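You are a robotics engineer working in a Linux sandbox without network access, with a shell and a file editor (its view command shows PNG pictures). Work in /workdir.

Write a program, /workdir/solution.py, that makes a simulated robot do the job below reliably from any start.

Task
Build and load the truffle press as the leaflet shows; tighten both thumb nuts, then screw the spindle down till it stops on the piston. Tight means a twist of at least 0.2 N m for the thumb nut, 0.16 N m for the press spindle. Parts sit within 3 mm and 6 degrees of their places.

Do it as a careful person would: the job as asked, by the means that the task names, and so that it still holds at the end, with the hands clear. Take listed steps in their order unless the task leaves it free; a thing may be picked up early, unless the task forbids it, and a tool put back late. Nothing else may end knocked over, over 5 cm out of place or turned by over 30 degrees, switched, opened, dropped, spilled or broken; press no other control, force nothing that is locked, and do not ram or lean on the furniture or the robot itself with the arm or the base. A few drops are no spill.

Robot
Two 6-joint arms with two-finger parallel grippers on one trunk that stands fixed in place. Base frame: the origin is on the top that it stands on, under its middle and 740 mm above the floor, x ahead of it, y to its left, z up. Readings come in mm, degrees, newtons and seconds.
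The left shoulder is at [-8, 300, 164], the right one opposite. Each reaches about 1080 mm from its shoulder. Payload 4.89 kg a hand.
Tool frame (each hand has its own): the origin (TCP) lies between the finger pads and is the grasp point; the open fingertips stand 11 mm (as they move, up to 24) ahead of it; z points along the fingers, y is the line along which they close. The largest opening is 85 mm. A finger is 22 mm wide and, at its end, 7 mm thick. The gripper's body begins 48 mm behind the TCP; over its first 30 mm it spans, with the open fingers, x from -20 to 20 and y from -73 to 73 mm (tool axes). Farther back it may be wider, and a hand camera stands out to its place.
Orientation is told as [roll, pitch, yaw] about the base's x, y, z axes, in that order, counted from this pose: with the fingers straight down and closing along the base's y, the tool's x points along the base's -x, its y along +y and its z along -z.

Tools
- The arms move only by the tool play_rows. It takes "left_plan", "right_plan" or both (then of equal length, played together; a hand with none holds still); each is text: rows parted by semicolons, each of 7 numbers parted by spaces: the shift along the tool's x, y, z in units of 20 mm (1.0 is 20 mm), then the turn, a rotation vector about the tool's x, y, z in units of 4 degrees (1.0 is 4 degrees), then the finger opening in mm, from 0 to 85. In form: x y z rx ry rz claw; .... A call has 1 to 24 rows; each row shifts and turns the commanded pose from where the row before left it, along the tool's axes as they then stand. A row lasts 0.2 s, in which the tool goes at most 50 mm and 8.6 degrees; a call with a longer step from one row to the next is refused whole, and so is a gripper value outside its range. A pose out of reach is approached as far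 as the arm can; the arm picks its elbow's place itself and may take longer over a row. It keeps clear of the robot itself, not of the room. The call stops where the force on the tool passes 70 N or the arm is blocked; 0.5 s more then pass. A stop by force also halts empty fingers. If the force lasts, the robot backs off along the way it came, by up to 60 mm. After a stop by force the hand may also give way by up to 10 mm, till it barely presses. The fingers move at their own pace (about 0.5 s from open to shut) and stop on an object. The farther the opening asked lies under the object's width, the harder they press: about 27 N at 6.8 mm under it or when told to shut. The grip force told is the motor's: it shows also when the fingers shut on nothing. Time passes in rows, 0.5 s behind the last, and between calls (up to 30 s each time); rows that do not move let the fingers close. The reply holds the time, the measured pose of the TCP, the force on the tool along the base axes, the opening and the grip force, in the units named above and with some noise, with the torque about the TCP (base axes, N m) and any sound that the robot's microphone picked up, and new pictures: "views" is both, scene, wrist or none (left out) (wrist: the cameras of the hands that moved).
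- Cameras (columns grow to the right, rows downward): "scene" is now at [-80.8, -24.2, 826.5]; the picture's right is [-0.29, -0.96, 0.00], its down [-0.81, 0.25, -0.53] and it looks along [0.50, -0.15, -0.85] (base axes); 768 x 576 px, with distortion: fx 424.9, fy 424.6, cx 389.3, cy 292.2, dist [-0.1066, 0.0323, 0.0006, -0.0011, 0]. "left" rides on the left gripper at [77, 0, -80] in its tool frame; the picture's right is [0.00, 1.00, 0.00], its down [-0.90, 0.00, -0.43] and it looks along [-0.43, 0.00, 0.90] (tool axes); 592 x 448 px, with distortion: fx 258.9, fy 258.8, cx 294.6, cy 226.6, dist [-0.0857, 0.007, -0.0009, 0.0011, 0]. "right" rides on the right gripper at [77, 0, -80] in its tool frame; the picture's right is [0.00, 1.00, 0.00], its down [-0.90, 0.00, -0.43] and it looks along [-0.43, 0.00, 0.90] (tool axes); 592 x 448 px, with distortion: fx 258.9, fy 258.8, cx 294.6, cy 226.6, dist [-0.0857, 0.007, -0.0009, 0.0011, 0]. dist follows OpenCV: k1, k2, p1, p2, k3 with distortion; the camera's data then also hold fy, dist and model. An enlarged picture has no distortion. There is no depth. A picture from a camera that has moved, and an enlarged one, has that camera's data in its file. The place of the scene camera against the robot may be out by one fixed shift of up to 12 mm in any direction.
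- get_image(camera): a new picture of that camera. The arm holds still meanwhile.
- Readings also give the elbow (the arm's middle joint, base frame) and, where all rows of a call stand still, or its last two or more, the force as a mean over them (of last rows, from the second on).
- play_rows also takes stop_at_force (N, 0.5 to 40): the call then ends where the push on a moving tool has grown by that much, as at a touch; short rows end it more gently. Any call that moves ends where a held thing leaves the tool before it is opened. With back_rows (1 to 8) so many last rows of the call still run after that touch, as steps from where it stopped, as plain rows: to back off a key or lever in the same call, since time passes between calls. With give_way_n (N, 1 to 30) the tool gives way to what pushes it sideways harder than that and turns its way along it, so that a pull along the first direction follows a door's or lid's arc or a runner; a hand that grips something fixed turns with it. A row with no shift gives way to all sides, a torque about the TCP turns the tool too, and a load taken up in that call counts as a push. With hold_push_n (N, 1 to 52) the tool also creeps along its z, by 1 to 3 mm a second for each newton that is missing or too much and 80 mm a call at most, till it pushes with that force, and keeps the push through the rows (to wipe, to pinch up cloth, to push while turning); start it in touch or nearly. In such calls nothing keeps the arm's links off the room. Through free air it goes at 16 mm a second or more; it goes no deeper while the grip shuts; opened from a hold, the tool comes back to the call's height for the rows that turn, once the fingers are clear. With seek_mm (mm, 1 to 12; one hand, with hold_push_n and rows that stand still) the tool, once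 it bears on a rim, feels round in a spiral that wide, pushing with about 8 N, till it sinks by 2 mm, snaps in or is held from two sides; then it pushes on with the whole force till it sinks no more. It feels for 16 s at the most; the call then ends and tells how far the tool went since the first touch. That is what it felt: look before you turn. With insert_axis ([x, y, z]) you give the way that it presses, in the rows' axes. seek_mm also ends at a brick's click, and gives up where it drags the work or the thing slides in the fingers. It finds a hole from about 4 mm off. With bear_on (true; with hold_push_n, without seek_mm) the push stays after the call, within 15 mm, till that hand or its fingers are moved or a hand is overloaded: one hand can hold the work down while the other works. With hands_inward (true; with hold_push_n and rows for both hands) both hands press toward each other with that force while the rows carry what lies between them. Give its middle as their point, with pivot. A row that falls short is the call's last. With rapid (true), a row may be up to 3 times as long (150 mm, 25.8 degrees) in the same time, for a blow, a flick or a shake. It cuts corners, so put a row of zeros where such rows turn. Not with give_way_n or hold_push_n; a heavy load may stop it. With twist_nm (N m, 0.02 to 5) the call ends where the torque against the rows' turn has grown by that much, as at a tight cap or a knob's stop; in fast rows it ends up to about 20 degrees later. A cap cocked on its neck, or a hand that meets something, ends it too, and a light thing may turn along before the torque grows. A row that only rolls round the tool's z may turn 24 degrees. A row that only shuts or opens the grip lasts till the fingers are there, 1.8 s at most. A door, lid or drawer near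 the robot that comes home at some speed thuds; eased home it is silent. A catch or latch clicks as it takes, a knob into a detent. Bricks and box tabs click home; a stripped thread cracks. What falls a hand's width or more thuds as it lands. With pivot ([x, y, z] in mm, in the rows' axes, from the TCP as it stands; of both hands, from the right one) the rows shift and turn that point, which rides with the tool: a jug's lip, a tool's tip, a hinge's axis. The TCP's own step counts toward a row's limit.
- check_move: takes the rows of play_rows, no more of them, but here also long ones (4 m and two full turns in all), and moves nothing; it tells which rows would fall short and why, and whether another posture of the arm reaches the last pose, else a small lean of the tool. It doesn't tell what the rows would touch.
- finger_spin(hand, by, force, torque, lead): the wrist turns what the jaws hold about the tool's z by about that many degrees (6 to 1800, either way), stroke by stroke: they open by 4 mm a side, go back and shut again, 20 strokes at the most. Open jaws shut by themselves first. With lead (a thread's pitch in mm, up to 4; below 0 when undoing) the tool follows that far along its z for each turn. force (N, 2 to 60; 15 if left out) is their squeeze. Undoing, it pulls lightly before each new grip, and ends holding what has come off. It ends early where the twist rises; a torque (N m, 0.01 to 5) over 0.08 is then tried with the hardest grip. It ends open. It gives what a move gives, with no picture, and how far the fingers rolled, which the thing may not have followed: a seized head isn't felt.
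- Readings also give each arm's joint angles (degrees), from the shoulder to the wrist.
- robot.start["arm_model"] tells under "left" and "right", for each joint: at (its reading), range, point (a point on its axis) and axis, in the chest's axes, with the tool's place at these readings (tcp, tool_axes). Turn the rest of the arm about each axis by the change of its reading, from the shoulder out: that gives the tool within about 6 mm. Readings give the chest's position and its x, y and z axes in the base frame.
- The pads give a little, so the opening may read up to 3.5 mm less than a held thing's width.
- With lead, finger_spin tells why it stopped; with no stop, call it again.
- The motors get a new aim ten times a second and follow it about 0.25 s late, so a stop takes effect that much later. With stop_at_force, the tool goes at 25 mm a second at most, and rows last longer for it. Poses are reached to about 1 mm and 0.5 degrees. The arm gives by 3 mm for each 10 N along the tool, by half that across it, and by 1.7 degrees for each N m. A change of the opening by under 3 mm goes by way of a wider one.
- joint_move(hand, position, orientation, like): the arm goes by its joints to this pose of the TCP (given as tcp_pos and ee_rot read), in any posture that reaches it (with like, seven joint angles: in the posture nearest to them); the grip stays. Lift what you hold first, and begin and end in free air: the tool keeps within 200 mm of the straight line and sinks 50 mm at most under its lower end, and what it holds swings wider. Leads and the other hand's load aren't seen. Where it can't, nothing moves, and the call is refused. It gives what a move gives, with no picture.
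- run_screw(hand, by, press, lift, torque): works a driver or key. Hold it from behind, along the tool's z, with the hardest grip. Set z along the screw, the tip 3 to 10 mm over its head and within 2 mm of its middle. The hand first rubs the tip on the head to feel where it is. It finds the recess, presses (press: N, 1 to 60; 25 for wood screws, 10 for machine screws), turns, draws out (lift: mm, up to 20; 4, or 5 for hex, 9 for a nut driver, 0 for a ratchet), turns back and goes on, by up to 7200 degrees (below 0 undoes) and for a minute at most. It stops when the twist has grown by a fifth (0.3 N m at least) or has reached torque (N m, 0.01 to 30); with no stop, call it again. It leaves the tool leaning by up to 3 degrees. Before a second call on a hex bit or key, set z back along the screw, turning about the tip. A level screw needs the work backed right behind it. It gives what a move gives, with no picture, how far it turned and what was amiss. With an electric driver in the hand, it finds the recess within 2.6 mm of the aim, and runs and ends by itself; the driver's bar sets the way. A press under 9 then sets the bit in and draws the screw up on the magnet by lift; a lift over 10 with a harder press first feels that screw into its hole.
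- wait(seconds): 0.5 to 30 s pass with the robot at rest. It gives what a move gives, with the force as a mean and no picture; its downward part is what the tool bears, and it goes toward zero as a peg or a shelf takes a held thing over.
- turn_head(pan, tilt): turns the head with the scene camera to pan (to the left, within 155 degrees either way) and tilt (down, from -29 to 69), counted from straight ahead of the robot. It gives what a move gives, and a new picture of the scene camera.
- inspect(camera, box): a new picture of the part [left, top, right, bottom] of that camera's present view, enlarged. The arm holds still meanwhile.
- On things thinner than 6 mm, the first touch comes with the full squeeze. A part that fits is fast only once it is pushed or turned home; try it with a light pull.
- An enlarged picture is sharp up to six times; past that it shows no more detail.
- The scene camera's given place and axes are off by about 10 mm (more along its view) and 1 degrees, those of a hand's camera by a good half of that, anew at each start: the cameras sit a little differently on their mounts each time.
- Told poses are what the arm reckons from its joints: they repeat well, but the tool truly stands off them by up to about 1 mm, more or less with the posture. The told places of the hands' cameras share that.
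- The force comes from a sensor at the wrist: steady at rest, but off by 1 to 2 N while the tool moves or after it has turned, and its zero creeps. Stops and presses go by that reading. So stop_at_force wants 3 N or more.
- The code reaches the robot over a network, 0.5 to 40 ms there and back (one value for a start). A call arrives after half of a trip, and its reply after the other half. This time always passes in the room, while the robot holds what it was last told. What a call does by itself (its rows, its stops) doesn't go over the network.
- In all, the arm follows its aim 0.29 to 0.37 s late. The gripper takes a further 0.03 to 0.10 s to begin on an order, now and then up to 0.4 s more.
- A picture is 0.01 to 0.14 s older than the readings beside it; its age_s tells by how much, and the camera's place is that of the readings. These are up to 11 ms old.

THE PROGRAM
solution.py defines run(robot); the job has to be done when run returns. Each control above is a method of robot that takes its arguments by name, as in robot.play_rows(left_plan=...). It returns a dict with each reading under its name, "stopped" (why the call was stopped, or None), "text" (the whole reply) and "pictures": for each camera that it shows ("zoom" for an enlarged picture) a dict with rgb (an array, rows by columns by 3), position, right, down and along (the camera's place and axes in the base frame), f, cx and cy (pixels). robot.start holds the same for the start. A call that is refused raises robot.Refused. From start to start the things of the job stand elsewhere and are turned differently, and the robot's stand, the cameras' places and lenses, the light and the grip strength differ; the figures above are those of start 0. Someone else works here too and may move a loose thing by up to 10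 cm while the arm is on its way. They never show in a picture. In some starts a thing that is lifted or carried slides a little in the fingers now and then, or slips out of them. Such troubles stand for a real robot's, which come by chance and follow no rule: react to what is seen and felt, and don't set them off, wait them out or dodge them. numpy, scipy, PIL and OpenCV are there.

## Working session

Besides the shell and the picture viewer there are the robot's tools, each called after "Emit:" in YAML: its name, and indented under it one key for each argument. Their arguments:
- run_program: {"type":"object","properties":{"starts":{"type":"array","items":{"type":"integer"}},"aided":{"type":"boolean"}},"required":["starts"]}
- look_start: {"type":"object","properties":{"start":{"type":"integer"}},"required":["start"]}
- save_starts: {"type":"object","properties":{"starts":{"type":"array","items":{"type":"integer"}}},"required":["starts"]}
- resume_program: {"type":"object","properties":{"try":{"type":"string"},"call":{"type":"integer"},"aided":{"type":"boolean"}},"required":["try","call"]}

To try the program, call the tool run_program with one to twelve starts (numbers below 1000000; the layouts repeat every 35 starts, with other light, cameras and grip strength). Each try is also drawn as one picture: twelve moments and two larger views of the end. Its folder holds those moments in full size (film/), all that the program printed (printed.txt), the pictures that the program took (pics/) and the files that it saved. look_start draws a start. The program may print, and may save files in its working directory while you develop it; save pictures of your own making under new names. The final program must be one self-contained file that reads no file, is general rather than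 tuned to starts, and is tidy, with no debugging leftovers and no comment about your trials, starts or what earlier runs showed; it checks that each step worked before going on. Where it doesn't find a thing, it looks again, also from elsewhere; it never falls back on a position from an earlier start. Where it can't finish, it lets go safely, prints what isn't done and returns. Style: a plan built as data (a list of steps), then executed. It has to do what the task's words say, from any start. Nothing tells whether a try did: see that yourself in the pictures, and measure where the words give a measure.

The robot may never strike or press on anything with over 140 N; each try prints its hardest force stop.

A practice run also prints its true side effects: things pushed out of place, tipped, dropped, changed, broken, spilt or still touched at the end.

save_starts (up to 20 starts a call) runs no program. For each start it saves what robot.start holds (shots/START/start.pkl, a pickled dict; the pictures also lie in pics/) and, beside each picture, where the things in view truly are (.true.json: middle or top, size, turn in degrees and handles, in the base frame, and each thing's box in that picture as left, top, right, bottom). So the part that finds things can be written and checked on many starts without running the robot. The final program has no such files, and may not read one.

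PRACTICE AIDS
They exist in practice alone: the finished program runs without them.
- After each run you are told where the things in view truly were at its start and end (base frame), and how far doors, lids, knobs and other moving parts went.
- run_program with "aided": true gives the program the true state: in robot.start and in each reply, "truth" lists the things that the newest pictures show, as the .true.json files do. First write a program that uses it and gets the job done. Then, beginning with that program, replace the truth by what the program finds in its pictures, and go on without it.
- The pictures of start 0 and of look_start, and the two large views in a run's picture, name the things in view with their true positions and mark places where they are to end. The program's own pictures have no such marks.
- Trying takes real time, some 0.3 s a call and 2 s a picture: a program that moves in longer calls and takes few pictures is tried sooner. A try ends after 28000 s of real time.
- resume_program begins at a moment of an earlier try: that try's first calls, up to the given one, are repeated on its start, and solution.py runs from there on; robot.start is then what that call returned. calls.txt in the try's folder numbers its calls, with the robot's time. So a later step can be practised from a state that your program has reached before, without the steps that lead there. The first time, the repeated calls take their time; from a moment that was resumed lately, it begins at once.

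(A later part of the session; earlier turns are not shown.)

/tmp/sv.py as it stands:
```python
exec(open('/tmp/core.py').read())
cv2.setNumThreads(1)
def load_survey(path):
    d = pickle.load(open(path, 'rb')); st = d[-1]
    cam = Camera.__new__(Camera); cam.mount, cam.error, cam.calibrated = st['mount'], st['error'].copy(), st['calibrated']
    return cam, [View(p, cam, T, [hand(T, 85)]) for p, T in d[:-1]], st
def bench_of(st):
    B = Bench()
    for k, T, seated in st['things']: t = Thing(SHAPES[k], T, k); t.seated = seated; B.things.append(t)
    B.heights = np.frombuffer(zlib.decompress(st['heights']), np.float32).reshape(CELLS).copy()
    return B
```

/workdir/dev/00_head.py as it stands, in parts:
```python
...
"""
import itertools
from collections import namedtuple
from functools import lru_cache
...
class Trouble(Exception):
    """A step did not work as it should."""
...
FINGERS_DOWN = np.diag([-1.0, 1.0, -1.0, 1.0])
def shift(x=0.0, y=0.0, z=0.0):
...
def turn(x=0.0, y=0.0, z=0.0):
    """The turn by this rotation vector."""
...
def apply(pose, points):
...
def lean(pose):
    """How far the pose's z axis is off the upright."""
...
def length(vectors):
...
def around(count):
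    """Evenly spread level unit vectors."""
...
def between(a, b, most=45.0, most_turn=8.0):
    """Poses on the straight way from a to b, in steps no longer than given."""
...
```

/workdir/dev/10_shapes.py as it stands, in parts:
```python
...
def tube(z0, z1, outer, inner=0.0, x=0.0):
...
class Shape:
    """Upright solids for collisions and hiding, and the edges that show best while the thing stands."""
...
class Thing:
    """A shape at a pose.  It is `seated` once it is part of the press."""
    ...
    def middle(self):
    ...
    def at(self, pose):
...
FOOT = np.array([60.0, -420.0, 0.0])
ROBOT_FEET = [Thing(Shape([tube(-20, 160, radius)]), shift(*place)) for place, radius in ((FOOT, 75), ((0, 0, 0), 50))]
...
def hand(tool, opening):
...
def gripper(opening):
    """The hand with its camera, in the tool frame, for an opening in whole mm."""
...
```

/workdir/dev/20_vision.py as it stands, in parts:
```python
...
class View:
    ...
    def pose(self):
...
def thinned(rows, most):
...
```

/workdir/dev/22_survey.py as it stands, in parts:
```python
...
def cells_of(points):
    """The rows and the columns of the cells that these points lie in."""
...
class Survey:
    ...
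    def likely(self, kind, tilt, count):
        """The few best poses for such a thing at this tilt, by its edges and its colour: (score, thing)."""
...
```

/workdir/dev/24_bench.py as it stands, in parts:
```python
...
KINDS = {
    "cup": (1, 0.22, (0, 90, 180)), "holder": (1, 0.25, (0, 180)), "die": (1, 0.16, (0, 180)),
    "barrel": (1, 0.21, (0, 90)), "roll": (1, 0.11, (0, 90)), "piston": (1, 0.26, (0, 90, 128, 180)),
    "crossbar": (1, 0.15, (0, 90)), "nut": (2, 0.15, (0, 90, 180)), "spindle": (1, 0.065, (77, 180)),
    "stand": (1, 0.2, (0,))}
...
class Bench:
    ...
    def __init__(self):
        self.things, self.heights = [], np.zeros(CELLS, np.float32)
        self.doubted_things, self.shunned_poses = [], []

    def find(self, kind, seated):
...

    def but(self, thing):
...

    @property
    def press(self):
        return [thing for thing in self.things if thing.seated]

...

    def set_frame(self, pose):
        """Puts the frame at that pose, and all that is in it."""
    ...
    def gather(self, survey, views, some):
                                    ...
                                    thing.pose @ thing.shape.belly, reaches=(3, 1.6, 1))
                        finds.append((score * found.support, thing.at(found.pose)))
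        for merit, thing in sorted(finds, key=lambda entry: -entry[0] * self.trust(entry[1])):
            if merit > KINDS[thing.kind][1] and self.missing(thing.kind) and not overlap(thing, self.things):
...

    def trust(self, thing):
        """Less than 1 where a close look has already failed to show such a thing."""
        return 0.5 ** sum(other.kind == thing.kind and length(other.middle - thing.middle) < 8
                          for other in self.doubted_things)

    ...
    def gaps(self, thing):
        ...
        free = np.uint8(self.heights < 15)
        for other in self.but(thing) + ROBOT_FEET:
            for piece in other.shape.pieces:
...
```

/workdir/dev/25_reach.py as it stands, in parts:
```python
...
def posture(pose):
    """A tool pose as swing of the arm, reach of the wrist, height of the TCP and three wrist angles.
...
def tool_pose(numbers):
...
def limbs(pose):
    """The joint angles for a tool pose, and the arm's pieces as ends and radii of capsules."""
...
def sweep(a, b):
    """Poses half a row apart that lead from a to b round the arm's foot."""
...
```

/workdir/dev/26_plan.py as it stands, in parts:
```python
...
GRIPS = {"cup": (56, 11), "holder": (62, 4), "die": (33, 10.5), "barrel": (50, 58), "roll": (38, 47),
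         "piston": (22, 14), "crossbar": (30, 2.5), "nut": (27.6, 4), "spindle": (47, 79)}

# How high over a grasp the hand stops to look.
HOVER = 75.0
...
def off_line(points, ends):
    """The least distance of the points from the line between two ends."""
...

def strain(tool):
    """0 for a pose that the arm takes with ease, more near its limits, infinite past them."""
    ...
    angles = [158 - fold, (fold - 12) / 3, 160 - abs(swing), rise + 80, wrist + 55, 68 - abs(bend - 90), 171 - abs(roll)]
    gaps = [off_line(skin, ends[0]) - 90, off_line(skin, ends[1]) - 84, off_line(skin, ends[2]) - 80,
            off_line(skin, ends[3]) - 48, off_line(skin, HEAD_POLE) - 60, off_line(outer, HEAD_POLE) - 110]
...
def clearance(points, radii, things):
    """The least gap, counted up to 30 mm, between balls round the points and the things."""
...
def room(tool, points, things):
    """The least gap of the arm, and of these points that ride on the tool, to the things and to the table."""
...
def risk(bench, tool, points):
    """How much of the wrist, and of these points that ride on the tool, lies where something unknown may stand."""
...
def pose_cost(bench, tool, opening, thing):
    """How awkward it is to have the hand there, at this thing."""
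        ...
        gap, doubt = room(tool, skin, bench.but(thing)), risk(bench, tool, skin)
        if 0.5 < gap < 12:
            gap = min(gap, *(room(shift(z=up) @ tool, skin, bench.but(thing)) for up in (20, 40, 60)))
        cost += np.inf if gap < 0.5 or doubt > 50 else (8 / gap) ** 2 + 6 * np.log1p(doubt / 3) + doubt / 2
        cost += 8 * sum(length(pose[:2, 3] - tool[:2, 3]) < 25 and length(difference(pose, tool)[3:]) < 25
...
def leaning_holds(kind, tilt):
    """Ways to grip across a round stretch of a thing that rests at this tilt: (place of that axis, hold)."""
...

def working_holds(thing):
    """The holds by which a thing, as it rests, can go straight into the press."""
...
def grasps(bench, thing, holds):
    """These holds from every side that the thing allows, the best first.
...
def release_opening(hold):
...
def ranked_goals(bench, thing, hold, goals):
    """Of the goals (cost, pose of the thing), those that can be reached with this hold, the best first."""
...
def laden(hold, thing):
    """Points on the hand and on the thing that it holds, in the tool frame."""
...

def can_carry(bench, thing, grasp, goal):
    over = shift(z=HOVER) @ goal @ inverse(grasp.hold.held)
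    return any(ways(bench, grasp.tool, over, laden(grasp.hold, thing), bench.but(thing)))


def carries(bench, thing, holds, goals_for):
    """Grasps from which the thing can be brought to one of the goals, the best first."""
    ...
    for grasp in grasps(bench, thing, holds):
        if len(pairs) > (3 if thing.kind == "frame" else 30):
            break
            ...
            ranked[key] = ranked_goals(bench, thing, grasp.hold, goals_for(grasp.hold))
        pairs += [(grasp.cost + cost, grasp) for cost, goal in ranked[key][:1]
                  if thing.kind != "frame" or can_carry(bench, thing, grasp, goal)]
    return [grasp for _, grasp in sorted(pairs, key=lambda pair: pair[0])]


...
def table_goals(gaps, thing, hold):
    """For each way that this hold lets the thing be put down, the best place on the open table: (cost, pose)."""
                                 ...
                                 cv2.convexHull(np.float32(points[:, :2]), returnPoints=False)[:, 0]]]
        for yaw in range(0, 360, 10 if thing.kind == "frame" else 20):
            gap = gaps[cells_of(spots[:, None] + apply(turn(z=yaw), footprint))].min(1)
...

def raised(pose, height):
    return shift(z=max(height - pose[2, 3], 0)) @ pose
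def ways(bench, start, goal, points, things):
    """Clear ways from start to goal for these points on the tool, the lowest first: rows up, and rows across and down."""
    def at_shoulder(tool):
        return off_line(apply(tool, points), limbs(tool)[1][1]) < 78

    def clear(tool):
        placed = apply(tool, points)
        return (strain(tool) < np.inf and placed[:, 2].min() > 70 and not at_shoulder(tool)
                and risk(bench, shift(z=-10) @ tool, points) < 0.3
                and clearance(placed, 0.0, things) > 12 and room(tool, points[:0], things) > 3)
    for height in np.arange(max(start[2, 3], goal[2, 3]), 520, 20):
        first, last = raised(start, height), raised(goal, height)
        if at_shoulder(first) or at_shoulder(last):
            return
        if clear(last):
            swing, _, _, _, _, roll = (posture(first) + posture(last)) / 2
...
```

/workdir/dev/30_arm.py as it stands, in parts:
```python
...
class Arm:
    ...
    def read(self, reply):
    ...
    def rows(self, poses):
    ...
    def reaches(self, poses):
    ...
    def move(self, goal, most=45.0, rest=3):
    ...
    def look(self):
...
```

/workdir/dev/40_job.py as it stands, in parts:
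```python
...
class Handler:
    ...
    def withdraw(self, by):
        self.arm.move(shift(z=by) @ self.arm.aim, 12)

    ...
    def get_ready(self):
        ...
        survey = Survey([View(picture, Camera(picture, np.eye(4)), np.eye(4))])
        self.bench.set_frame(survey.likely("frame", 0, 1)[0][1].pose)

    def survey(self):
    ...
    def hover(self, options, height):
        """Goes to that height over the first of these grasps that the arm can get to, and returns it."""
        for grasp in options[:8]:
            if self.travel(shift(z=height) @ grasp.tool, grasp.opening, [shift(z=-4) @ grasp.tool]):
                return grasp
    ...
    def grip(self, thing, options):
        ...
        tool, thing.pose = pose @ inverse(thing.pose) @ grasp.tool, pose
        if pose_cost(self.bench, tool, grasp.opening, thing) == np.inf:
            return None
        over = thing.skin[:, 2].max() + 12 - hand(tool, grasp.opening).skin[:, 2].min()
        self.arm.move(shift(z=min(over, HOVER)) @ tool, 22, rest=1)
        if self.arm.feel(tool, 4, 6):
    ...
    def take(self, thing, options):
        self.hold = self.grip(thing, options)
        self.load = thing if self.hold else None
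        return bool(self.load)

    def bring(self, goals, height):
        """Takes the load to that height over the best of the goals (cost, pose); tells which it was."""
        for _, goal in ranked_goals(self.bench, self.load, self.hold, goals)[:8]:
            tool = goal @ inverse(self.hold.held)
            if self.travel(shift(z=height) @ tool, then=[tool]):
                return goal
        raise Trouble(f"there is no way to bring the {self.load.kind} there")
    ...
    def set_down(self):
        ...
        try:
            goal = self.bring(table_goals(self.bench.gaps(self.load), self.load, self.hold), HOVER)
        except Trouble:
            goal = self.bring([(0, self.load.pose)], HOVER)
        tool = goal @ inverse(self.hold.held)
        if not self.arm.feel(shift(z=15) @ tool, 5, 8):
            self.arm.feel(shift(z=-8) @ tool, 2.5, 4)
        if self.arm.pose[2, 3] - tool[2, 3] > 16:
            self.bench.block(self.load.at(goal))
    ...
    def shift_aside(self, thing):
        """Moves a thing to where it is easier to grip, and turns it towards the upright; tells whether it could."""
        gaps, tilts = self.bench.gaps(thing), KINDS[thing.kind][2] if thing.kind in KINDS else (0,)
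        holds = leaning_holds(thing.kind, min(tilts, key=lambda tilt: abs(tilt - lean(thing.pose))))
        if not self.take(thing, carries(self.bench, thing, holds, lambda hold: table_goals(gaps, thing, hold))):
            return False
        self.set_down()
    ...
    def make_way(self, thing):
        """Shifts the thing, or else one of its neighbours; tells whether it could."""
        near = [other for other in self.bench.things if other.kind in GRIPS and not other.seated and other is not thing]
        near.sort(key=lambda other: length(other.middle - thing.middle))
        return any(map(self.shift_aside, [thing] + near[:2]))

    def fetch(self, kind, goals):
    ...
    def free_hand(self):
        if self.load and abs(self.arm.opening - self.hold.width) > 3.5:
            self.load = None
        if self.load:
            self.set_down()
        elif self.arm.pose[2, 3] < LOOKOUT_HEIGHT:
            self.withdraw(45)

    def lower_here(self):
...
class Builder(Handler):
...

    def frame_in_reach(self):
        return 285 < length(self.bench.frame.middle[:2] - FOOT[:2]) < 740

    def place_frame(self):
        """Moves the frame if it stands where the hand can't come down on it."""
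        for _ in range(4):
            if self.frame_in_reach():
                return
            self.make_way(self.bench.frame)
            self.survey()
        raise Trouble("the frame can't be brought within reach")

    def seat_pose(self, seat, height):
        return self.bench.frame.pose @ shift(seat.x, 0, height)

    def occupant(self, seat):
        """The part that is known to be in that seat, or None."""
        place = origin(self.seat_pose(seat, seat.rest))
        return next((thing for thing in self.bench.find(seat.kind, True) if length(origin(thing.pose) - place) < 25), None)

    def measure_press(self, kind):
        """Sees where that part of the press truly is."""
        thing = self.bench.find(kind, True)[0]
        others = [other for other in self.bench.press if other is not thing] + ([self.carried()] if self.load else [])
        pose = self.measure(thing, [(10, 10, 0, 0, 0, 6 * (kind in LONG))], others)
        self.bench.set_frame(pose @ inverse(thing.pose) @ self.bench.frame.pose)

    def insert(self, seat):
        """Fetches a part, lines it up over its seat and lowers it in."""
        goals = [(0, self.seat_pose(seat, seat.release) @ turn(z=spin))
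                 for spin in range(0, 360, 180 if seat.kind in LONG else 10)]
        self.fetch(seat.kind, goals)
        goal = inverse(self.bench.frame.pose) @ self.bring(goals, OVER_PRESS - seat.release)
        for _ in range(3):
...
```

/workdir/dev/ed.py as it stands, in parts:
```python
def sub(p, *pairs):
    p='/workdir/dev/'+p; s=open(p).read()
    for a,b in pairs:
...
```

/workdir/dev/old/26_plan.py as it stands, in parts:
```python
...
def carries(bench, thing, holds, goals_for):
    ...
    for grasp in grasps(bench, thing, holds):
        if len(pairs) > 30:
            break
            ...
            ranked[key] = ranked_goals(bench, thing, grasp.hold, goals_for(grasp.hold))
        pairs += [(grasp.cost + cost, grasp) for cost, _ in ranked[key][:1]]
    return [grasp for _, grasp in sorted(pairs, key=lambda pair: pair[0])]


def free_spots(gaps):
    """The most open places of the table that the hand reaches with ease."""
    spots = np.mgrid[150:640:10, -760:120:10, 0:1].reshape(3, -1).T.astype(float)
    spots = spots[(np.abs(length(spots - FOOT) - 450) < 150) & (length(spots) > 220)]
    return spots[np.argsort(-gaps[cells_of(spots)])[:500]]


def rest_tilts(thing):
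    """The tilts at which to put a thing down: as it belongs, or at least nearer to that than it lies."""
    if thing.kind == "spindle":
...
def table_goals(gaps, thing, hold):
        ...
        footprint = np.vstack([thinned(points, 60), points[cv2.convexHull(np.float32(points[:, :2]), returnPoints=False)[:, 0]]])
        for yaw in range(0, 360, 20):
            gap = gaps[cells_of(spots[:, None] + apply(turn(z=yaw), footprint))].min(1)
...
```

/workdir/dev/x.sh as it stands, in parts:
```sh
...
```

Emit:
run_program:
  starts: [13]
  aided: true

```text
start 13: the program ran to its end; ended at 21 s after 355 calls; force stops 0; side effects: none; picture: runs/028_start13/film.png
truly, at the start (base frame, mm): press frame middle [350.0, -285.0, 95.0], turned -171.0 degrees; catch cup middle [494.0, 57.0, 13.0], turned 90.0 degrees; die holder middle [263.0, -101.0, 9.0], turned -43.0 degrees; brass die middle [52.0, -103.0, 8.0], turned -14.0 degrees; press barrel middle [496.0, -168.0, 40.0], turned -71.0 degrees; chilled paste roll middle [505.0, -94.0, 33.0], turned 16.0 degrees; press piston middle [289.0, -407.0, 12.0], turned -54.0 degrees; press crossbar middle [183.0, -256.0, 7.0], turned -90.0 degrees; thumb nut middle [482.0, -274.0, 8.0], turned 74.0 degrees; thumb nut middle [152.0, -368.0, 8.0], turned -164.0 degrees; press spindle middle [257.0, -510.0, 16.0], turned 53.0 degrees; fountain auger middle [400.0, 35.0, 88.0], turned -90.0 degrees; auger holder middle [400.0, 35.0, 30.0], turned -90.0 degrees; small white board middle [473.0, -70.0, 2.0], turned -90.0 degrees; gift box lid middle [380.0, -735.0, 30.0], turned -90.0 degrees; fountain tower middle [378.0, 135.0, 70.0], turned -90.0 degrees
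truly, at the end (base frame, mm): press frame middle [350.0, -285.0, 95.0], turned -171.0 degrees; catch cup middle [494.0, 57.0, 13.0], turned 90.0 degrees; die holder middle [263.0, -101.0, 9.0], turned -43.0 degrees; brass die middle [52.0, -103.0, 8.0], turned -14.0 degrees; press barrel middle [496.0, -168.0, 40.0], turned -71.0 degrees; chilled paste roll middle [505.0, -94.0, 33.0], turned 16.0 degrees; press piston middle [289.0, -407.0, 12.0], turned -54.0 degrees; press crossbar middle [183.0, -256.0, 7.0], turned -90.0 degrees; thumb nut middle [482.0, -274.0, 8.0], turned 74.0 degrees; thumb nut middle [152.0, -368.0, 8.0], turned -164.0 degrees; press spindle middle [257.0, -510.0, 16.0], turned 53.0 degrees; fountain base middle [303.0, 270.0, 41.0], turned -90.0 degrees; leaflet middle [639.0, 270.0, 133.0], turned -90.0 degrees; spindle holder middle [410.0, -425.0, 20.0], turned -90.0 degrees; fountain auger middle [400.0, 35.0, 88.0], turned -90.0 degrees; fountain tower middle [378.0, 135.0, 70.0], turned -90.0 degrees
cpu 4 steps 0
```

```bash
cd /workdir; grep -v "^  \[" runs/028_start13/log.txt | cut -c1-170
```

```text
38 35 -50 [(122, False, 90, 78, 157, 172), (125, False, 92, 81, 156, 173)] 22 rows:: row 19, 20, 21, 22 (row 19: joint 6 at its end (1 is at the shoulder); sh
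38 35 -30 [(104, False, 81, 80, 157, 163), (107, True, 84, 83, 157, 164)] 16 rows:: row 16 (row 16: the arm would meet the robot's body; short by 6.0 mm and 
38 35 0 [(98, False, 86, 93, 157, 152), (101, True, 89, 95, 157, 152)] 15 rows:: row 15 (row 15: the arm would meet the robot's body; short by 3.0 mm and 
38 35 30 [(107, False, 84, 102, 159, 139), (110, True, 87, 105, 158, 139)] 16 rows:: row 16 (row 16: the arm would meet the robot's body; short by 6.0 mm and 
38 35 50 [(122, False, 90, 106, 160, 128), (125, True, 92, 109, 160, 128)] 18 rows:: row 18 (row 18: the arm would meet the robot's body; short by 5.0 mm and 
38 45 -50 [(122, False, 93, 95, 152, 174), (125, False, 96, 98, 152, 175)] 22 rows:: row 18, 19, 20, 21, 22 (row 18: joint 6 at its end (1 is at the shoulder)
38 45 -30 [(98, False, 73, 94, 153, 167), (101, True, 76, 96, 153, 167)] 17 rows:: row 17 (row 17: the arm would meet the robot's body; short by 7.0 mm and 
38 45 0 [(98, False, 85, 111, 153, 159), (101, True, 88, 114, 152, 159)] 16 rows:: row 16 (row 16: the arm would meet the robot's body; short by 3.0 mm and 
38 45 30 [(107, False, 82, 123, 154, 148), (110, True, 85, 125, 153, 149)] 17 rows:: row 17 (row 17: the arm would meet the robot's body; short by 6.0 mm and 
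38 45 50 [(119, False, 90, 124, 156, 139), (122, True, 93, 126, 155, 139)] 19 rows:: row 19 (row 19: the arm would meet the robot's body; short by 3.0 mm and 
38 60 -50 [(122, False, 92, 122, 146, 177), (125, False, 95, 124, 146, 177)] 22 rows:: row 13, 14, 15, 16, 17, 18, 19, 20, 21, 22 (row 13: joint 6 at its end (1
38 60 -30 [(122, False, 96, 142, 143, 174), (125, False, 99, 145, 143, 174)] 19 rows:: row 9 (row 9: joint 6 at its end (1 is at the shoulder); short by 7.0 mm 
38 60 0 [(101, False, 86, 138, 145, 167), (104, True, 89, 140, 145, 167)] 18 rows:: row 18 (row 18: the arm would meet the robot's body; short by 6.0 mm and 
38 60 30 [(110, False, 84, 142, 146, 160), (113, True, 87, 144, 146, 160)] 19 rows:: row 19 (row 19: the arm would meet the robot's body; short by 6.0 mm and 
38 60 50 [(116, False, 86, 139, 149, 154), (119, True, 89, 141, 149, 154)] 21 rows:: row 21 (row 21: the arm would meet the robot's body; short by 3.0 mm and 
0 35 -50 [(122, False, 98, 78, 157, 172), (125, False, 100, 81, 156, 173)] 22 rows:: row 19, 20, 21, 22 (row 19: joint 6 at its end (1 is at the shoulder); sh
0 35 -30 [(104, False, 88, 80, 157, 163), (107, True, 91, 83, 157, 164)] 16 rows:: row 16 (row 16: the arm would meet the robot's body; short by 6.0 mm and 
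0 35 0 [(95, False, 80, 90, 158, 151), (98, True, 83, 93, 157, 152)] 15 rows:: row 15 (row 15: the arm would meet the robot's body; short by 3.0 mm and 
0 35 30 [(101, False, 85, 100, 159, 139), (104, True, 88, 103, 159, 139)] 16 rows:: row 16 (row 16: the arm would meet the robot's body; short by 3.0 mm and 
0 35 50 [(122, False, 98, 111, 160, 128), (125, True, 100, 114, 160, 128)] 18 rows:: row 18 (row 18: the arm would meet the robot's body; short by 5.0 mm and 
0 45 -50 [(122, False, 103, 95, 152, 174), (125, False, 106, 98, 152, 175)] 22 rows:: row 18, 19, 20, 21, 22 (row 18: joint 6 at its end (1 is at the shoulder)
0 45 -30 [(92, False, 75, 89, 154, 166), (95, True, 78, 91, 154, 166)] 17 rows:: row 17 (row 17: the arm would meet the robot's body; short by 6.0 mm and 
0 45 0 [(95, False, 78, 108, 153, 158), (98, True, 81, 111, 153, 159)] 16 rows:: row 16 (row 16: the arm would meet the robot's body; short by 3.0 mm and 
0 45 30 [(95, False, 78, 114, 156, 148), (98, True, 81, 117, 155, 148)] 17 rows:: row 17 (row 17: the arm would meet the robot's body; short by 6.0 mm and 
0 45 50 [(107, False, 88, 117, 157, 139), (110, True, 91, 120, 157, 139)] 19 rows:: row 19 (row 19: the arm would meet the robot's body; short by 3.0 mm and 
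0 60 -50 [(122, False, 106, 122, 146, 177), (125, False, 109, 124, 146, 177)] 22 rows:: row 13, 14, 15, 16, 17, 18, 19, 20, 21, 22 (row 13: joint 6 at its end (1
0 60 -30 [(122, False, 104, 142, 143, 174), (125, False, 107, 145, 143, 174)] 19 rows:: row 9 (row 9: joint 6 at its end (1 is at the shoulder); short by 7.0 mm 
0 60 0 [(98, False, 80, 137, 146, 167), (101, True, 83, 139, 145, 167)] 18 rows:: row 18 (row 18: the arm would meet the robot's body; short by 5.0 mm and 
0 60 30 [(95, False, 77, 133, 149, 160), (98, True, 80, 135, 148, 160)] 19 rows:: row 19 (row 19: the arm would meet the robot's body; short by 6.0 mm and 
0 60 50 [(101, False, 85, 132, 151, 154), (104, True, 88, 134, 151, 154)] 21 rows:: row 21 (row 21: the arm would meet the robot's body; short by 5.0 mm and 
```

```bash
cd /workdir; cp -r dev dev_old5 2>/dev/null; mkdir -p dev/old/c6; cp dev/[0-9]*.py dev/old/c6/; rm -rf dev_old5; python3 - <<'E'
import sys; sys.path.insert(0,'/workdir/dev')
from ed import sub
sub('00_head.py', ('import itertools\n', 'import copy\nimport itertools\n'))
sub('24_bench.py',
('''        self.doubted_things, self.shunned_poses = [], []
''','''        self.doubted_things, self.shunned_poses, self.kept_clear = [], [], []
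'''),
('''    @property
    def press(self):''','''    def without(self, things):
        """The bench as it would be with these things gone."""
        emptied = copy.copy(self)
        emptied.things = [thing for thing in self.things if thing not in things]
        return emptied

    @property
    def loose_parts(self):
        return [thing for thing in self.things if thing.kind in GRIPS and not thing.seated]

    @property
    def press(self):'''),
('''        for other in self.but(thing) + ROBOT_FEET:''','''        for other in self.but(thing) + ROBOT_FEET + self.kept_clear:'''),
('''                        finds.append((score * found.support, thing.at(found.pose)))
        for merit, thing in sorted(finds, key=lambda entry: -entry[0] * self.trust(entry[1])):''',
'''                        finds.append((score * found.support * self.trust(thing.at(found.pose)), thing.at(found.pose)))
        for merit, thing in sorted(finds, key=lambda entry: -entry[0]):'''),
('''        return 0.5 ** sum(''', '''        return 0.7 ** sum('''))
sub('26_plan.py',
('''# How high over a grasp the hand stops to look.''','''# How far short of a grasp the hand stops to look.'''),
('''def strain(tool):''','''def under_shoulder(tool):
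    return length(tool[:2, 3] - FOOT[:2]) < 190


def backed(tool, by):
    """The tool drawn back from the table: straight up, or along the fingers where the shoulder is in the way of that."""
    return tool @ shift(z=-by) if under_shoulder(tool) else shift(z=by) @ tool


def strain(tool):'''),
('off_line(skin, ends[0]) - 90, off_line(skin, ends[1]) - 84', 'off_line(skin, ends[0]) - 78, off_line(skin, ends[1]) - 84'),
('''        if 0.5 < gap < 12:
            gap = min(gap, *(room(shift(z=up) @ tool, skin, bench.but(thing)) for up in (20, 40, 60)))
''','''        if gap > 0.5 and (gap < 12 or under_shoulder(tool)):
            gap = min(gap, *(room(backed(tool, by), skin, bench.but(thing)) for by in np.linspace(25, HOVER, 3)))
'''),
('''def can_carry(bench, thing, grasp, goal):
    over = shift(z=HOVER) @ goal @ inverse(grasp.hold.held)
    return any(ways(bench, grasp.tool, over, laden(grasp.hold, thing), bench.but(thing)))


''',''),
('''        if len(pairs) > (3 if thing.kind == "frame" else 30):''','''        if len(pairs) > 30:'''),
('''        pairs += [(grasp.cost + cost, grasp) for cost, goal in ranked[key][:1]
                  if thing.kind != "frame" or can_carry(bench, thing, grasp, goal)]
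    return [grasp for _, grasp in sorted(pairs, key=lambda pair: pair[0])]
''','''        pairs += [(grasp.cost + cost, grasp) for cost, _ in ranked[key][:1]]
    return [grasp for _, grasp in sorted(pairs, key=lambda pair: pair[0])]


def blockers(bench, thing, holds):
    """The loose parts that are in the way of the best of these holds on the thing."""
    others = bench.without([thing]).loose_parts
    for _, _, tool, opening in grasps(bench.without(others), thing, holds)[:1]:
        skin = gripper(round(opening)).skin
        return [other for other in others for by in (0, HOVER)
                if room(backed(tool, by), skin, [other]) < min(8, room(backed(tool, by), skin, []))]
    return []
'''),
('''        for yaw in range(0, 360, 10 if thing.kind == "frame" else 20):''','''        for yaw in range(0, 360, 20):'''),
('''def raised(pose, height):''','''def in_reach(place):
    """Whether the hand can come straight down on a press that stands there."""
    return 285 < length(place[:2] - FOOT[:2]) < 740


def frame_path(bench):
    """The best straight way for the frame to come within reach: the frame along it, and the loose parts in it."""
    frame, found = bench.frame, []
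    gaps, plate = bench.without(bench.loose_parts).gaps(frame), frame.skin[frame.skin[:, 2] < 1]
    for direction, far in itertools.product(around(36), range(30, 300, 10)):
        shifts = np.linspace(0.2, 1, 5)[:, None] * far * direction
        gap = gaps[cells_of(plate + shifts[:, None])].min()
        if gap > 5 and in_reach(frame.middle + shifts[-1]):
            path = [frame.at(shift(*by) @ frame.pose) for by in shifts]
            parts = [part for part in bench.loose_parts if clearance(thinned(part.skin, 80), 0.0, path) < 14]
            cramped = max(320 - length(path[-1].middle[:2] - FOOT[:2]), 0) / 30 + (15 / gap) ** 2
            found.append((far / 100 + len(parts) + cramped, path, parts))
    if not found:
        raise Trouble("there is no room to move the frame")
    return min(found, key=lambda entry: entry[0])[1:]


def can_lead(bench, grasp, path):
    """Whether the arm, with this grasp on the frame, keeps clear of everything along that path."""
    tools = [frame.pose @ inverse(grasp.hold.held) for frame in path]
    return all(pose_cost(bench, tool, grasp.opening, bench.frame) < np.inf and room(tool, frame.skin[:0], [frame]) > 6
               for tool, frame in zip(tools, path))


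def raised(pose, height):'''),
('''    def at_shoulder(tool):
        return off_line(apply(tool, points), limbs(tool)[1][1]) < 78

    def clear(tool):
        placed = apply(tool, points)
        return (strain(tool) < np.inf and placed[:, 2].min() > 70 and not at_shoulder(tool)
                and risk(bench, shift(z=-10) @ tool, points) < 0.3
                and clearance(placed, 0.0, things) > 12 and room(tool, points[:0], things) > 3)
''','''    least_room = min(3, room(start, points[:0], things) - 1)

    def clear(tool):
        placed = apply(tool, points)
        return (strain(tool) < np.inf and placed[:, 2].min() > 70 and off_line(placed, limbs(tool)[1][1]) > 78
                and risk(bench, shift(z=-10) @ tool, points) < 0.3
                and clearance(placed, 0.0, things) > 12 and room(tool, points[:0], things) > least_room)
'''),
('''        if at_shoulder(first) or at_shoulder(last):
            return
''',''))
sub('40_job.py',
('''        self.arm.move(shift(z=by) @ self.arm.aim, 12)''','''        self.arm.move(backed(self.arm.aim, by), 12)'''),
('''        self.bench.set_frame(survey.likely("frame", 0, 1)[0][1].pose)
''','''        self.bench.things = [Thing(Shape([tube(0, 190, 80)]), survey.likely("frame", 0, 1)[0][1].pose)]
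'''),
('''        """Goes to that height over the first of these grasps that the arm can get to, and returns it."""
        for grasp in options[:8]:
            if self.travel(shift(z=height) @ grasp.tool,''','''        """Goes that far short of the first of these grasps that the arm can get to, and returns it."""
        for grasp in options[:12]:
            if self.travel(backed(grasp.tool, height),'''),
('''        if pose_cost(self.bench, tool, grasp.opening, thing) == np.inf:
            return None
''','''        if pose_cost(self.bench, tool, grasp.opening, thing) == np.inf or not self.arm.reaches([tool]):
            self.bench.shunned_poses.append(tool)
            return None
'''),
('''        self.arm.move(shift(z=min(over, HOVER)) @ tool, 22, rest=1)''','''        self.arm.move(backed(tool, min(over, HOVER)), 22, rest=1)'''),
('''        self.load = thing if self.hold else None
        return bool(self.load)

    def bring(self, goals, height):
        """Takes the load to that height over the best of the goals (cost, pose); tells which it was."""
        for _, goal in ranked_goals(self.bench, self.load, self.hold, goals)[:8]:
''','''        self.load = thing if self.hold else None
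        if self.load and under_shoulder(self.arm.aim):
            self.withdraw(HOVER)
        return bool(self.load)

    def bring(self, goals, height, last_resorts=()):
        """Takes the load to that height over the best of the goals (cost, pose); tells which it was."""
        for goal in [pose for _, pose in ranked_goals(self.bench, self.load, self.hold, goals)[:8]] + list(last_resorts):
'''),
('''            if self.travel(shift(z=height) @ tool, then=[tool]):''','''            if self.travel(backed(tool, height), then=[tool]):'''),
('''        try:
            goal = self.bring(table_goals(self.bench.gaps(self.load), self.load, self.hold), HOVER)
        except Trouble:
            goal = self.bring([(0, self.load.pose)], HOVER)
        tool = goal @ inverse(self.hold.held)
        if not self.arm.feel(shift(z=15) @ tool, 5, 8):
''','''        goal = self.bring(table_goals(self.bench.gaps(self.load), self.load, self.hold), HOVER, [self.load.pose])
        tool = goal @ inverse(self.hold.held)
        if not self.arm.feel(backed(tool, 15), 5, 8):
'''),
('''        gaps, tilts = self.bench.gaps(thing), KINDS[thing.kind][2] if thing.kind in KINDS else (0,)
        holds = leaning_holds(thing.kind, min(tilts, key=lambda tilt: abs(tilt - lean(thing.pose))))
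        if not self.take(thing, carries(self.bench, thing, holds, lambda hold: table_goals(gaps, thing, hold))):
''','''        gaps = self.bench.gaps(thing)
        if not self.take(thing, carries(self.bench, thing, any_holds(thing), lambda hold: table_goals(gaps, thing, hold))):
'''),
('''        """Shifts the thing, or else one of its neighbours; tells whether it could."""
        near = [other for other in self.bench.things if other.kind in GRIPS and not other.seated and other is not thing]
        near.sort(key=lambda other: length(other.middle - thing.middle))
        return any(map(self.shift_aside, [thing] + near[:2]))
''','''        """Shifts one of the parts that keep the hand from this thing."""
        if not any(map(self.shift_aside, blockers(self.bench, thing, any_holds(thing)))):
            raise Trouble(f"the hand can't get at the {thing.kind}")
'''),
('''        if self.load and abs(self.arm.opening - self.hold.width) > 3.5:
            self.load = None
        if self.load:
            self.set_down()
        elif self.arm.pose[2, 3] < LOOKOUT_HEIGHT:
            self.withdraw(45)
''','''        if self.arm.opening < 2:
            self.load = None
        if self.load:
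            self.set_down()
        elif self.arm.pose[2, 3] < LOOKOUT_HEIGHT:
            self.withdraw(HOVER)
'''),
('''    def frame_in_reach(self):
        return 285 < length(self.bench.frame.middle[:2] - FOOT[:2]) < 740

    def place_frame(self):
        """Moves the frame if it stands where the hand can't come down on it."""
        for _ in range(4):
            if self.frame_in_reach():
                return
            self.make_way(self.bench.frame)
            self.survey()
        raise Trouble("the frame can't be brought within reach")
''','''    def place_frame(self):
        """Moves the frame if it stands where the hand can't come down on it; what lies in its way goes first."""
        for _ in range(8):
            self.bench.kept_clear = []
            if in_reach(self.bench.frame.middle):
                return
            self.bench.kept_clear, parts = frame_path(self.bench)
            if not parts:
                self.carry_frame(self.bench.kept_clear)
            elif not any(map(self.shift_aside, parts)):
                self.make_way(parts[0])
        raise Trouble("the frame can't be brought within reach")

    def carry_frame(self, path):
        """Lifts the frame by a post, just off the table, and takes it slowly along that path."""
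        frame = self.bench.frame
        options = [grasp for grasp in grasps(self.bench, frame, any_holds(frame)) if can_lead(self.bench, grasp, path)]
        self.hold = self.grip(frame, options)
        if not self.hold:
            return self.make_way(frame)
        try:
            if not self.arm.feel(shift(z=20) @ self.arm.aim, 2.5, 30):
                self.arm.feel(shift(z=20) @ path[-1].pose @ inverse(self.hold.held), 5, 12)
            self.arm.feel(shift(z=-28) @ self.arm.aim, 2.5, 12)
        finally:
            self.arm.grip(release_opening(self.hold) + 12)
        self.withdraw(HOVER)
        self.bench.set_frame(path[-1].pose)
        return self.survey()
'''))
sub('26_plan.py',
('''def working_holds(thing):''','''def any_holds(thing):
    """All holds on a thing as it rests."""
    tilts = KINDS[thing.kind][2] if thing.kind in KINDS else (0,)
    return leaning_holds(thing.kind, min(tilts, key=lambda tilt: abs(tilt - lean(thing.pose))))


def working_holds(thing):'''))
E
cat > /tmp/t58.py <<'E'
exec(open('/tmp/sv.py').read())
B = bench_of(pickle.load(open('/workdir/runs/023_start1/state028.pkl', 'rb')))
t0 = time.time(); path, parts = frame_path(B); print(path[-1].middle, [(p.kind, p.middle) for p in parts], time.time() - t0)
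B.kept_clear = path
for p in parts:
    gaps = B.gaps(p); C = carries(B, p, any_holds(p), lambda hold: table_goals(gaps, p, hold))
    g = ranked_goals(B, p, C[0].hold, table_goals(gaps, p, C[0].hold))[0]
    print(p.kind, len(C), C[0].cost, g[0], six(g[1]), time.time() - t0); p.pose = g[1]
B.kept_clear = []
path, parts = frame_path(B); print(path[-1].middle, [(p.kind, p.middle) for p in parts], time.time() - t0)
G = grasps(B, B.frame, any_holds(B.frame)); print(len(G), time.time() - t0)
for g in G: print(round(g.cost, 1), six(g.tool @ FINGERS_DOWN), posture(g.tool), round(room(g.tool, np.zeros((0, 3)), [B.frame]), 1), can_lead(B, g, path))
B = bench_of(pickle.load(open('/workdir/runs/026_start13/state537.pkl', 'rb')))
nut = B.find('nut', False)[0]; gaps = B.gaps(nut)
for g in carries(B, nut, any_holds(nut), lambda hold: table_goals(gaps, nut, hold))[:14]: print(round(g.cost, 1), g.opening, six(g.tool @ FINGERS_DOWN), posture(g.tool), round(room(g.tool, gripper(round(g.opening)).skin, B.but(nut)), 1), round(off_line(hand(g.tool, g.opening).skin, limbs(g.tool)[1][0])))
E
python3 /tmp/t58.py
```

```text
[ 351.56 -406.25   95.  ] [('piston', array([ 372.06, -357.97,   12.  ])), ('nut', array([ 310.69, -378.3 ,    8.  ]))] 0.25586819648742676
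piston 31 1.917111111111111 0.9908591742673473 [ 520. -350.    0.    0.    0.  160.] 5.6182427406311035
nut 31 2.566921074913681 1.3523275285617258 [ 240. -140.    0.    0.    0. -100.] 8.054166793823242
[ 351.56 -406.25   95.  ] [] 8.268896579742432
41 11.025768518447876
11.0 [ 208.   -378.55  151.43   -0.     40.     13.78] [-10.97 278.67 151.43  37.31 105.61 -19.45] 30.0 True
11.0 [ 208.   -378.55  151.43    0.    -40.   -166.22] [-10.97 278.67 151.43  37.31 105.61 160.55] 30.0 True
11.3 [ 208.21 -379.89  151.43   -0.     40.      3.78] [-16.4  276.85 151.43  38.22 102.81 -15.73] 30.0 True
11.5 [ 209.3  -381.38  115.9    -0.     50.     -6.22] [-20.46 306.06 115.9   49.12 100.87  -9.27] 28.1 True
11.5 [ 209.33 -379.82  115.9    -0.     50.      3.78] [-14.42 310.73 115.9   48.55 103.84 -11.93] 30.0 True
11.5 [ 209.1  -378.28  115.9    -0.     50.     13.78] [ -8.57 312.66 115.9   47.78 106.94 -14.81] 30.0 True
11.5 [ 208.21 -379.89  151.43    0.    -40.   -176.22] [-16.4  276.85 151.43  38.22 102.81 164.27] 30.0 False
11.6 [ 209.1  -378.28  115.9     0.    -50.   -166.22] [ -8.57 312.66 115.9   47.78 106.94 165.19] 30.0 True
12.4 [ 208.18 -381.26  151.43   -0.     40.     -6.22] [-22.05 272.44 151.43  38.91 100.1  -12.26] 25.6 True
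12.4 [ 210.58 -379.74  105.34   -0.     60.      3.78] [-13.06 338.17 105.34  58.9  104.54  -8.61] 30.0 False
12.4 [ 210.31 -377.98  105.34   -0.     60.     13.78] [ -6.93 340.16 105.34  58.31 107.84 -10.71] 30.0 True
13.0 [ 209.33 -379.82  115.9     0.    -50.   -176.22] [-14.42 310.73 115.9   48.55 103.84 168.07] 30.0 False
13.3 [ 211.15 -379.7   110.66   -0.     70.      3.78] [-12.21 357.81 110.66  69.26 105.    -5.6 ] 30.0 False
13.3 [ 210.86 -377.84  110.66   -0.     70.     13.78] [ -5.89 359.86 110.66  68.87 108.45  -6.97] 30.0 False
14.2 [ 208.18 -381.26  151.43    0.    -40.    173.78] [-22.05 272.44 151.43  38.91 100.1  167.74] 25.6 False
14.3 [ 209.3  -381.38  115.9     0.    -50.    173.78] [-20.46 306.06 115.9   49.12 100.87 170.73] 28.1 False
14.5 [ 210.31 -377.98  105.34    0.    -60.   -166.22] [ -6.93 340.16 105.34  58.31 107.84 169.29] 30.0 False
20.4 [ 211.11 -381.57  110.66   -0.     70.     -6.22] [-18.7  352.84 110.66  69.56 101.72  -4.33] 30.0 False
20.9 [ 215.96 -482.05  115.9    -0.     50.     13.78] [-26.51 308.64 115.9   42.27 119.7  -28.59] 18.3 True
20.9 [ 215.96 -482.05  115.9     0.    -50.   -166.22] [-26.51 308.64 115.9   42.27 119.7  151.41] 18.3 True
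22.6 [ 215.96 -482.05  115.9    -0.     50.     13.78] [-26.51 308.64 115.9   42.27 119.7  -28.59] 18.3 True
22.6 [ 215.96 -482.05  115.9     0.    -50.   -166.22] [-26.51 308.64 115.9   42.27 119.7  151.41] 18.3 True
23.4 [ 211.11 -381.57  110.66   -0.     70.     -6.22] [-18.7  352.84 110.66  69.56 101.72  -4.33] 30.0 False
25.3 [ 214.86 -482.32  151.43   -0.     40.     13.78] [-30.6  276.19 151.43  30.95 116.72 -36.86] 11.1 True
25.3 [ 214.86 -482.32  151.43    0.    -40.   -166.22] [-30.6  276.19 151.43  30.95 116.72 143.14] 11.1 True
26.1 [ 214.86 -482.32  151.43   -0.     40.     13.78] [-30.6  276.19 151.43  30.95 116.72 -36.86] 11.1 True
26.1 [ 214.86 -482.32  151.43    0.    -40.   -166.22] [-30.6  276.19 151.43  30.95 116.72 143.14] 11.1 True
31.5 [ 210.54 -381.51  105.34   -0.     60.     -6.22] [-19.38 333.31 105.34  59.33 101.38  -6.67] 29.7 False
34.5 [ 210.54 -381.51  105.34   -0.     60.     -6.22] [-19.38 333.31 105.34  59.33 101.38  -6.67] 29.7 False
34.7 [ 217.72 -481.62  110.66   -0.     70.     13.78] [-21.85 354.15 110.66  65.88 123.19 -13.78] 25.9 False
35.3 [ 217.72 -481.62  110.66    0.    -70.   -166.22] [-21.85 354.15 110.66  65.88 123.19 166.22] 25.9 False
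37.1 [ 217.72 -481.62  110.66   -0.     70.     13.78] [-21.85 354.15 110.66  65.88 123.19 -13.78] 25.9 False
37.7 [ 217.72 -481.62  110.66    0.    -70.   -166.22] [-21.85 354.15 110.66  65.88 123.19 166.22] 25.9 False
38.4 [ 216.2  -483.59  115.9    -0.     50.      3.78] [-31.41 317.93 115.9   44.24 116.2  -24.39] 9.6 True
38.4 [ 216.2  -483.59  115.9     0.    -50.   -176.22] [-31.41 317.93 115.9   44.24 116.2  155.61] 9.6 True
38.5 [ 216.2  -483.59  115.9    -0.     50.      3.78] [-31.41 317.93 115.9   44.24 116.2  -24.39] 9.6 True
38.5 [ 216.2  -483.59  115.9     0.    -50.   -176.22] [-31.41 317.93 115.9   44.24 116.2  155.61] 9.6 True
40.2 [ 217.17 -481.75  105.34   -0.     60.     13.78] [-23.67 335.11 105.34  53.97 121.78 -20.96] 23.0 False
40.2 [ 217.17 -481.75  105.34    0.    -60.   -166.22] [-23.67 335.11 105.34  53.97 121.78 159.04] 23.0 False
42.5 [ 217.17 -481.75  105.34   -0.     60.     13.78] [-23.67 335.11 105.34  53.97 121.78 -20.96] 23.0 False
42.5 [ 217.17 -481.75  105.34    0.    -60.   -166.22] [-23.67 335.11 105.34  53.97 121.78 159.04] 23.0 False
9.0 49.6 [ 156.2  -360.43   25.38   -0.     50.     60.  ] [ 21.85 257.24  25.38  43.14 118.24 -26.79] 27.2 80
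9.9 49.6 [ 156.25 -360.34   26.86    0.    -40.   -120.  ] [ 17.26 223.85  26.86  31.64 115.87 144.7 ] 22.0 81
11.3 49.6 [ 154.91 -359.71   26.86    0.    -40.   -110.  ] [ 22.52 215.88  26.86  29.56 118.28 140.12] 22.0 77
11.8 49.6 [ 160.5  -367.71   26.86    0.    -40.    180.  ] [-19.3  224.38  26.86  38.38 102.27 164.98] 12.8 82
12.5 49.6 [ 156.25 -360.34   26.86    0.     40.     60.  ] [ 17.26 223.85  26.86  31.64 115.87 -35.3 ] 28.4 81
13.6 49.6 [ 154.91 -359.71   26.86    0.     40.     70.  ] [ 22.52 215.88  26.86  29.56 118.28 -39.88] 30.0 77
14.3 38.6 [ 154.91 -359.71   26.86    0.    -40.   -110.  ] [ 22.52 215.88  26.86  29.56 118.28 140.12] 22.0 79
14.4 38.6 [ 160.5  -367.71   26.86    0.    -40.    180.  ] [-19.3  224.38  26.86  38.38 102.27 164.98] 12.8 82
15.5 38.6 [ 156.25 -360.34   26.86    0.     40.     60.  ] [ 17.26 223.85  26.86  31.64 115.87 -35.3 ] 28.4 82
15.3 49.6 [ 157.47 -361.19   26.86    0.    -40.   -130.  ] [ 11.76 229.58  26.86  33.39 113.45 148.88] 3.1 86
15.7 38.6 [ 162.85 -367.71   23.7    -0.     60.     -0.  ] [-15.52 287.04  23.7   59.07 103.4   -7.91] 12.1 82
16.6 38.6 [ 154.91 -359.71   26.86    0.     40.     70.  ] [ 22.52 215.88  26.86  29.56 118.28 -39.88] 30.0 79
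18.3 38.6 [ 157.47 -361.19   26.86    0.    -40.   -130.  ] [ 11.76 229.58  26.86  33.39 113.45 148.88] 3.1 86
18.7 49.6 [ 162.85 -367.71   23.7    -0.     60.     -0.  ] [-15.52 287.04  23.7   59.07 103.4   -7.91] 12.1 82
```

```bash
cd /workdir; cat > dev/e22.py <<'E'
def work(robot):
    w = Builder(robot); w.get_ready(); arm = w.arm
    w.bench.things = []
    w.travel(tool_pose([10, 260, 330, 0, 90, 160]), 85)
    for real, told in ((85, 85), (85, 38), (38, 85), (38, 38)):
        arm.grip(real); arm.claw = told
        for slant, off in itertools.product((45,), (-30, 0, 30)):
            res = []
            for r in range(80, 140, 3):
                tool = shift(*FOOT) @ turn(z=29) @ shift(r + 8, 0, 27) @ turn(z=off) @ turn(y=slant) @ turn(z=180) @ FINGERS_DOWN
                if abs(posture(tool)[5] - 160) > 120: tool = tool @ turn(z=180)
                back = backed(tool, 75)
                over = shift(z=250) @ back
                poses = list(thinned(np.array(sweep(arm.aim, over)[1::2]), 12)) + between(over, back, 60) + [tool]
                text = robot._r.check_move(**arm.rows(poses))['text']
                res.append((r, 'fall short' not in text))
                if 'fall short' in text: last = f'{len(poses)} rows:' + text[text.find('fall short') + 10:][:75]
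                else: break
            note(real, told, slant, off, res[-1:], last.replace('\n', ' ') if len(res) > 1 else '')
E
dev/x.sh dev/e22.py
```

```text
(no output)
```

Emit:
run_program:
  starts: [13]
  aided: true

```text
start 13: the program ran to its end; ended at 18 s after 140 calls; force stops 0; side effects: none; picture: runs/029_start13/film.png
truly, at the start (base frame, mm): press frame middle [350.0, -285.0, 95.0], turned -171.0 degrees; catch cup middle [494.0, 57.0, 13.0], turned 90.0 degrees; die holder middle [263.0, -101.0, 9.0], turned -43.0 degrees; brass die middle [52.0, -103.0, 8.0], turned -14.0 degrees; press barrel middle [496.0, -168.0, 40.0], turned -71.0 degrees; chilled paste roll middle [505.0, -94.0, 33.0], turned 16.0 degrees; press piston middle [289.0, -407.0, 12.0], turned -54.0 degrees; press crossbar middle [183.0, -256.0, 7.0], turned -90.0 degrees; thumb nut middle [482.0, -274.0, 8.0], turned 74.0 degrees; thumb nut middle [152.0, -368.0, 8.0], turned -164.0 degrees; press spindle middle [257.0, -510.0, 16.0], turned 53.0 degrees; fountain auger middle [400.0, 35.0, 88.0], turned -90.0 degrees; auger holder middle [400.0, 35.0, 30.0], turned -90.0 degrees; small white board middle [473.0, -70.0, 2.0], turned -90.0 degrees; gift box lid middle [380.0, -735.0, 30.0], turned -90.0 degrees; fountain tower middle [378.0, 135.0, 70.0], turned -90.0 degrees
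truly, at the end (base frame, mm): press frame middle [350.0, -285.0, 95.0], turned -171.0 degrees; catch cup middle [494.0, 57.0, 13.0], turned 90.0 degrees; die holder middle [263.0, -101.0, 9.0], turned -43.0 degrees; brass die middle [52.0, -103.0, 8.0], turned -14.0 degrees; press barrel middle [496.0, -168.0, 40.0], turned -71.0 degrees; chilled paste roll middle [505.0, -94.0, 33.0], turned 16.0 degrees; press piston middle [289.0, -407.0, 12.0], turned -54.0 degrees; press crossbar middle [183.0, -256.0, 7.0], turned -90.0 degrees; thumb nut middle [482.0, -274.0, 8.0], turned 74.0 degrees; thumb nut middle [152.0, -368.0, 8.0], turned -164.0 degrees; press spindle middle [257.0, -510.0, 16.0], turned 53.0 degrees; fountain base middle [303.0, 270.0, 41.0], turned -90.0 degrees; leaflet middle [639.0, 270.0, 133.0], turned -90.0 degrees; spindle holder middle [410.0, -425.0, 20.0], turned -90.0 degrees; fountain auger middle [400.0, 35.0, 88.0], turned -90.0 degrees; fountain tower middle [378.0, 135.0, 70.0], turned -90.0 degrees
cpu 2 steps 0
```

```bash
cd /workdir; grep -v "^  \[" runs/029_start13/log.txt | cut -c1-170
```

```text
85 85 45 -30 [(119, True)] 14 rows:: row 14 (row 14: the arm would meet the robot's body; short by 11.0 mm and
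85 85 45 0 [(98, True)] 12 rows:: row 12 (row 12: the arm would meet the robot's body; short by 11.0 mm and
85 85 45 30 [(122, True)] 13 rows:: row 13 (row 13: the arm would meet the robot's body; short by 13.0 mm and
85 38 45 -30 [(119, True)] 14 rows:: row 14 (row 14: the arm would meet the robot's body; short by 11.0 mm and
85 38 45 0 [(98, True)] 12 rows:: row 12 (row 12: the arm would meet the robot's body; short by 11.0 mm and
85 38 45 30 [(122, True)] 13 rows:: row 13 (row 13: the arm would meet the robot's body; short by 13.0 mm and
38 85 45 -30 [(104, True)] 14 rows:: row 14 (row 14: the arm would meet the robot's body; short by 22.0 mm and
38 85 45 0 [(101, True)] 12 rows:: row 12 (row 12: the arm would meet the robot's body; short by 25.0 mm and
38 85 45 30 [(113, True)] 13 rows:: row 13 (row 13: the arm would meet the robot's body; short by 23.0 mm and
38 38 45 -30 [(104, True)] 14 rows:: row 14 (row 14: the arm would meet the robot's body; short by 22.0 mm and
38 38 45 0 [(101, True)] 12 rows:: row 12 (row 12: the arm would meet the robot's body; short by 25.0 mm and
38 38 45 30 [(113, True)] 13 rows:: row 13 (row 13: the arm would meet the robot's body; short by 23.0 mm and
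```

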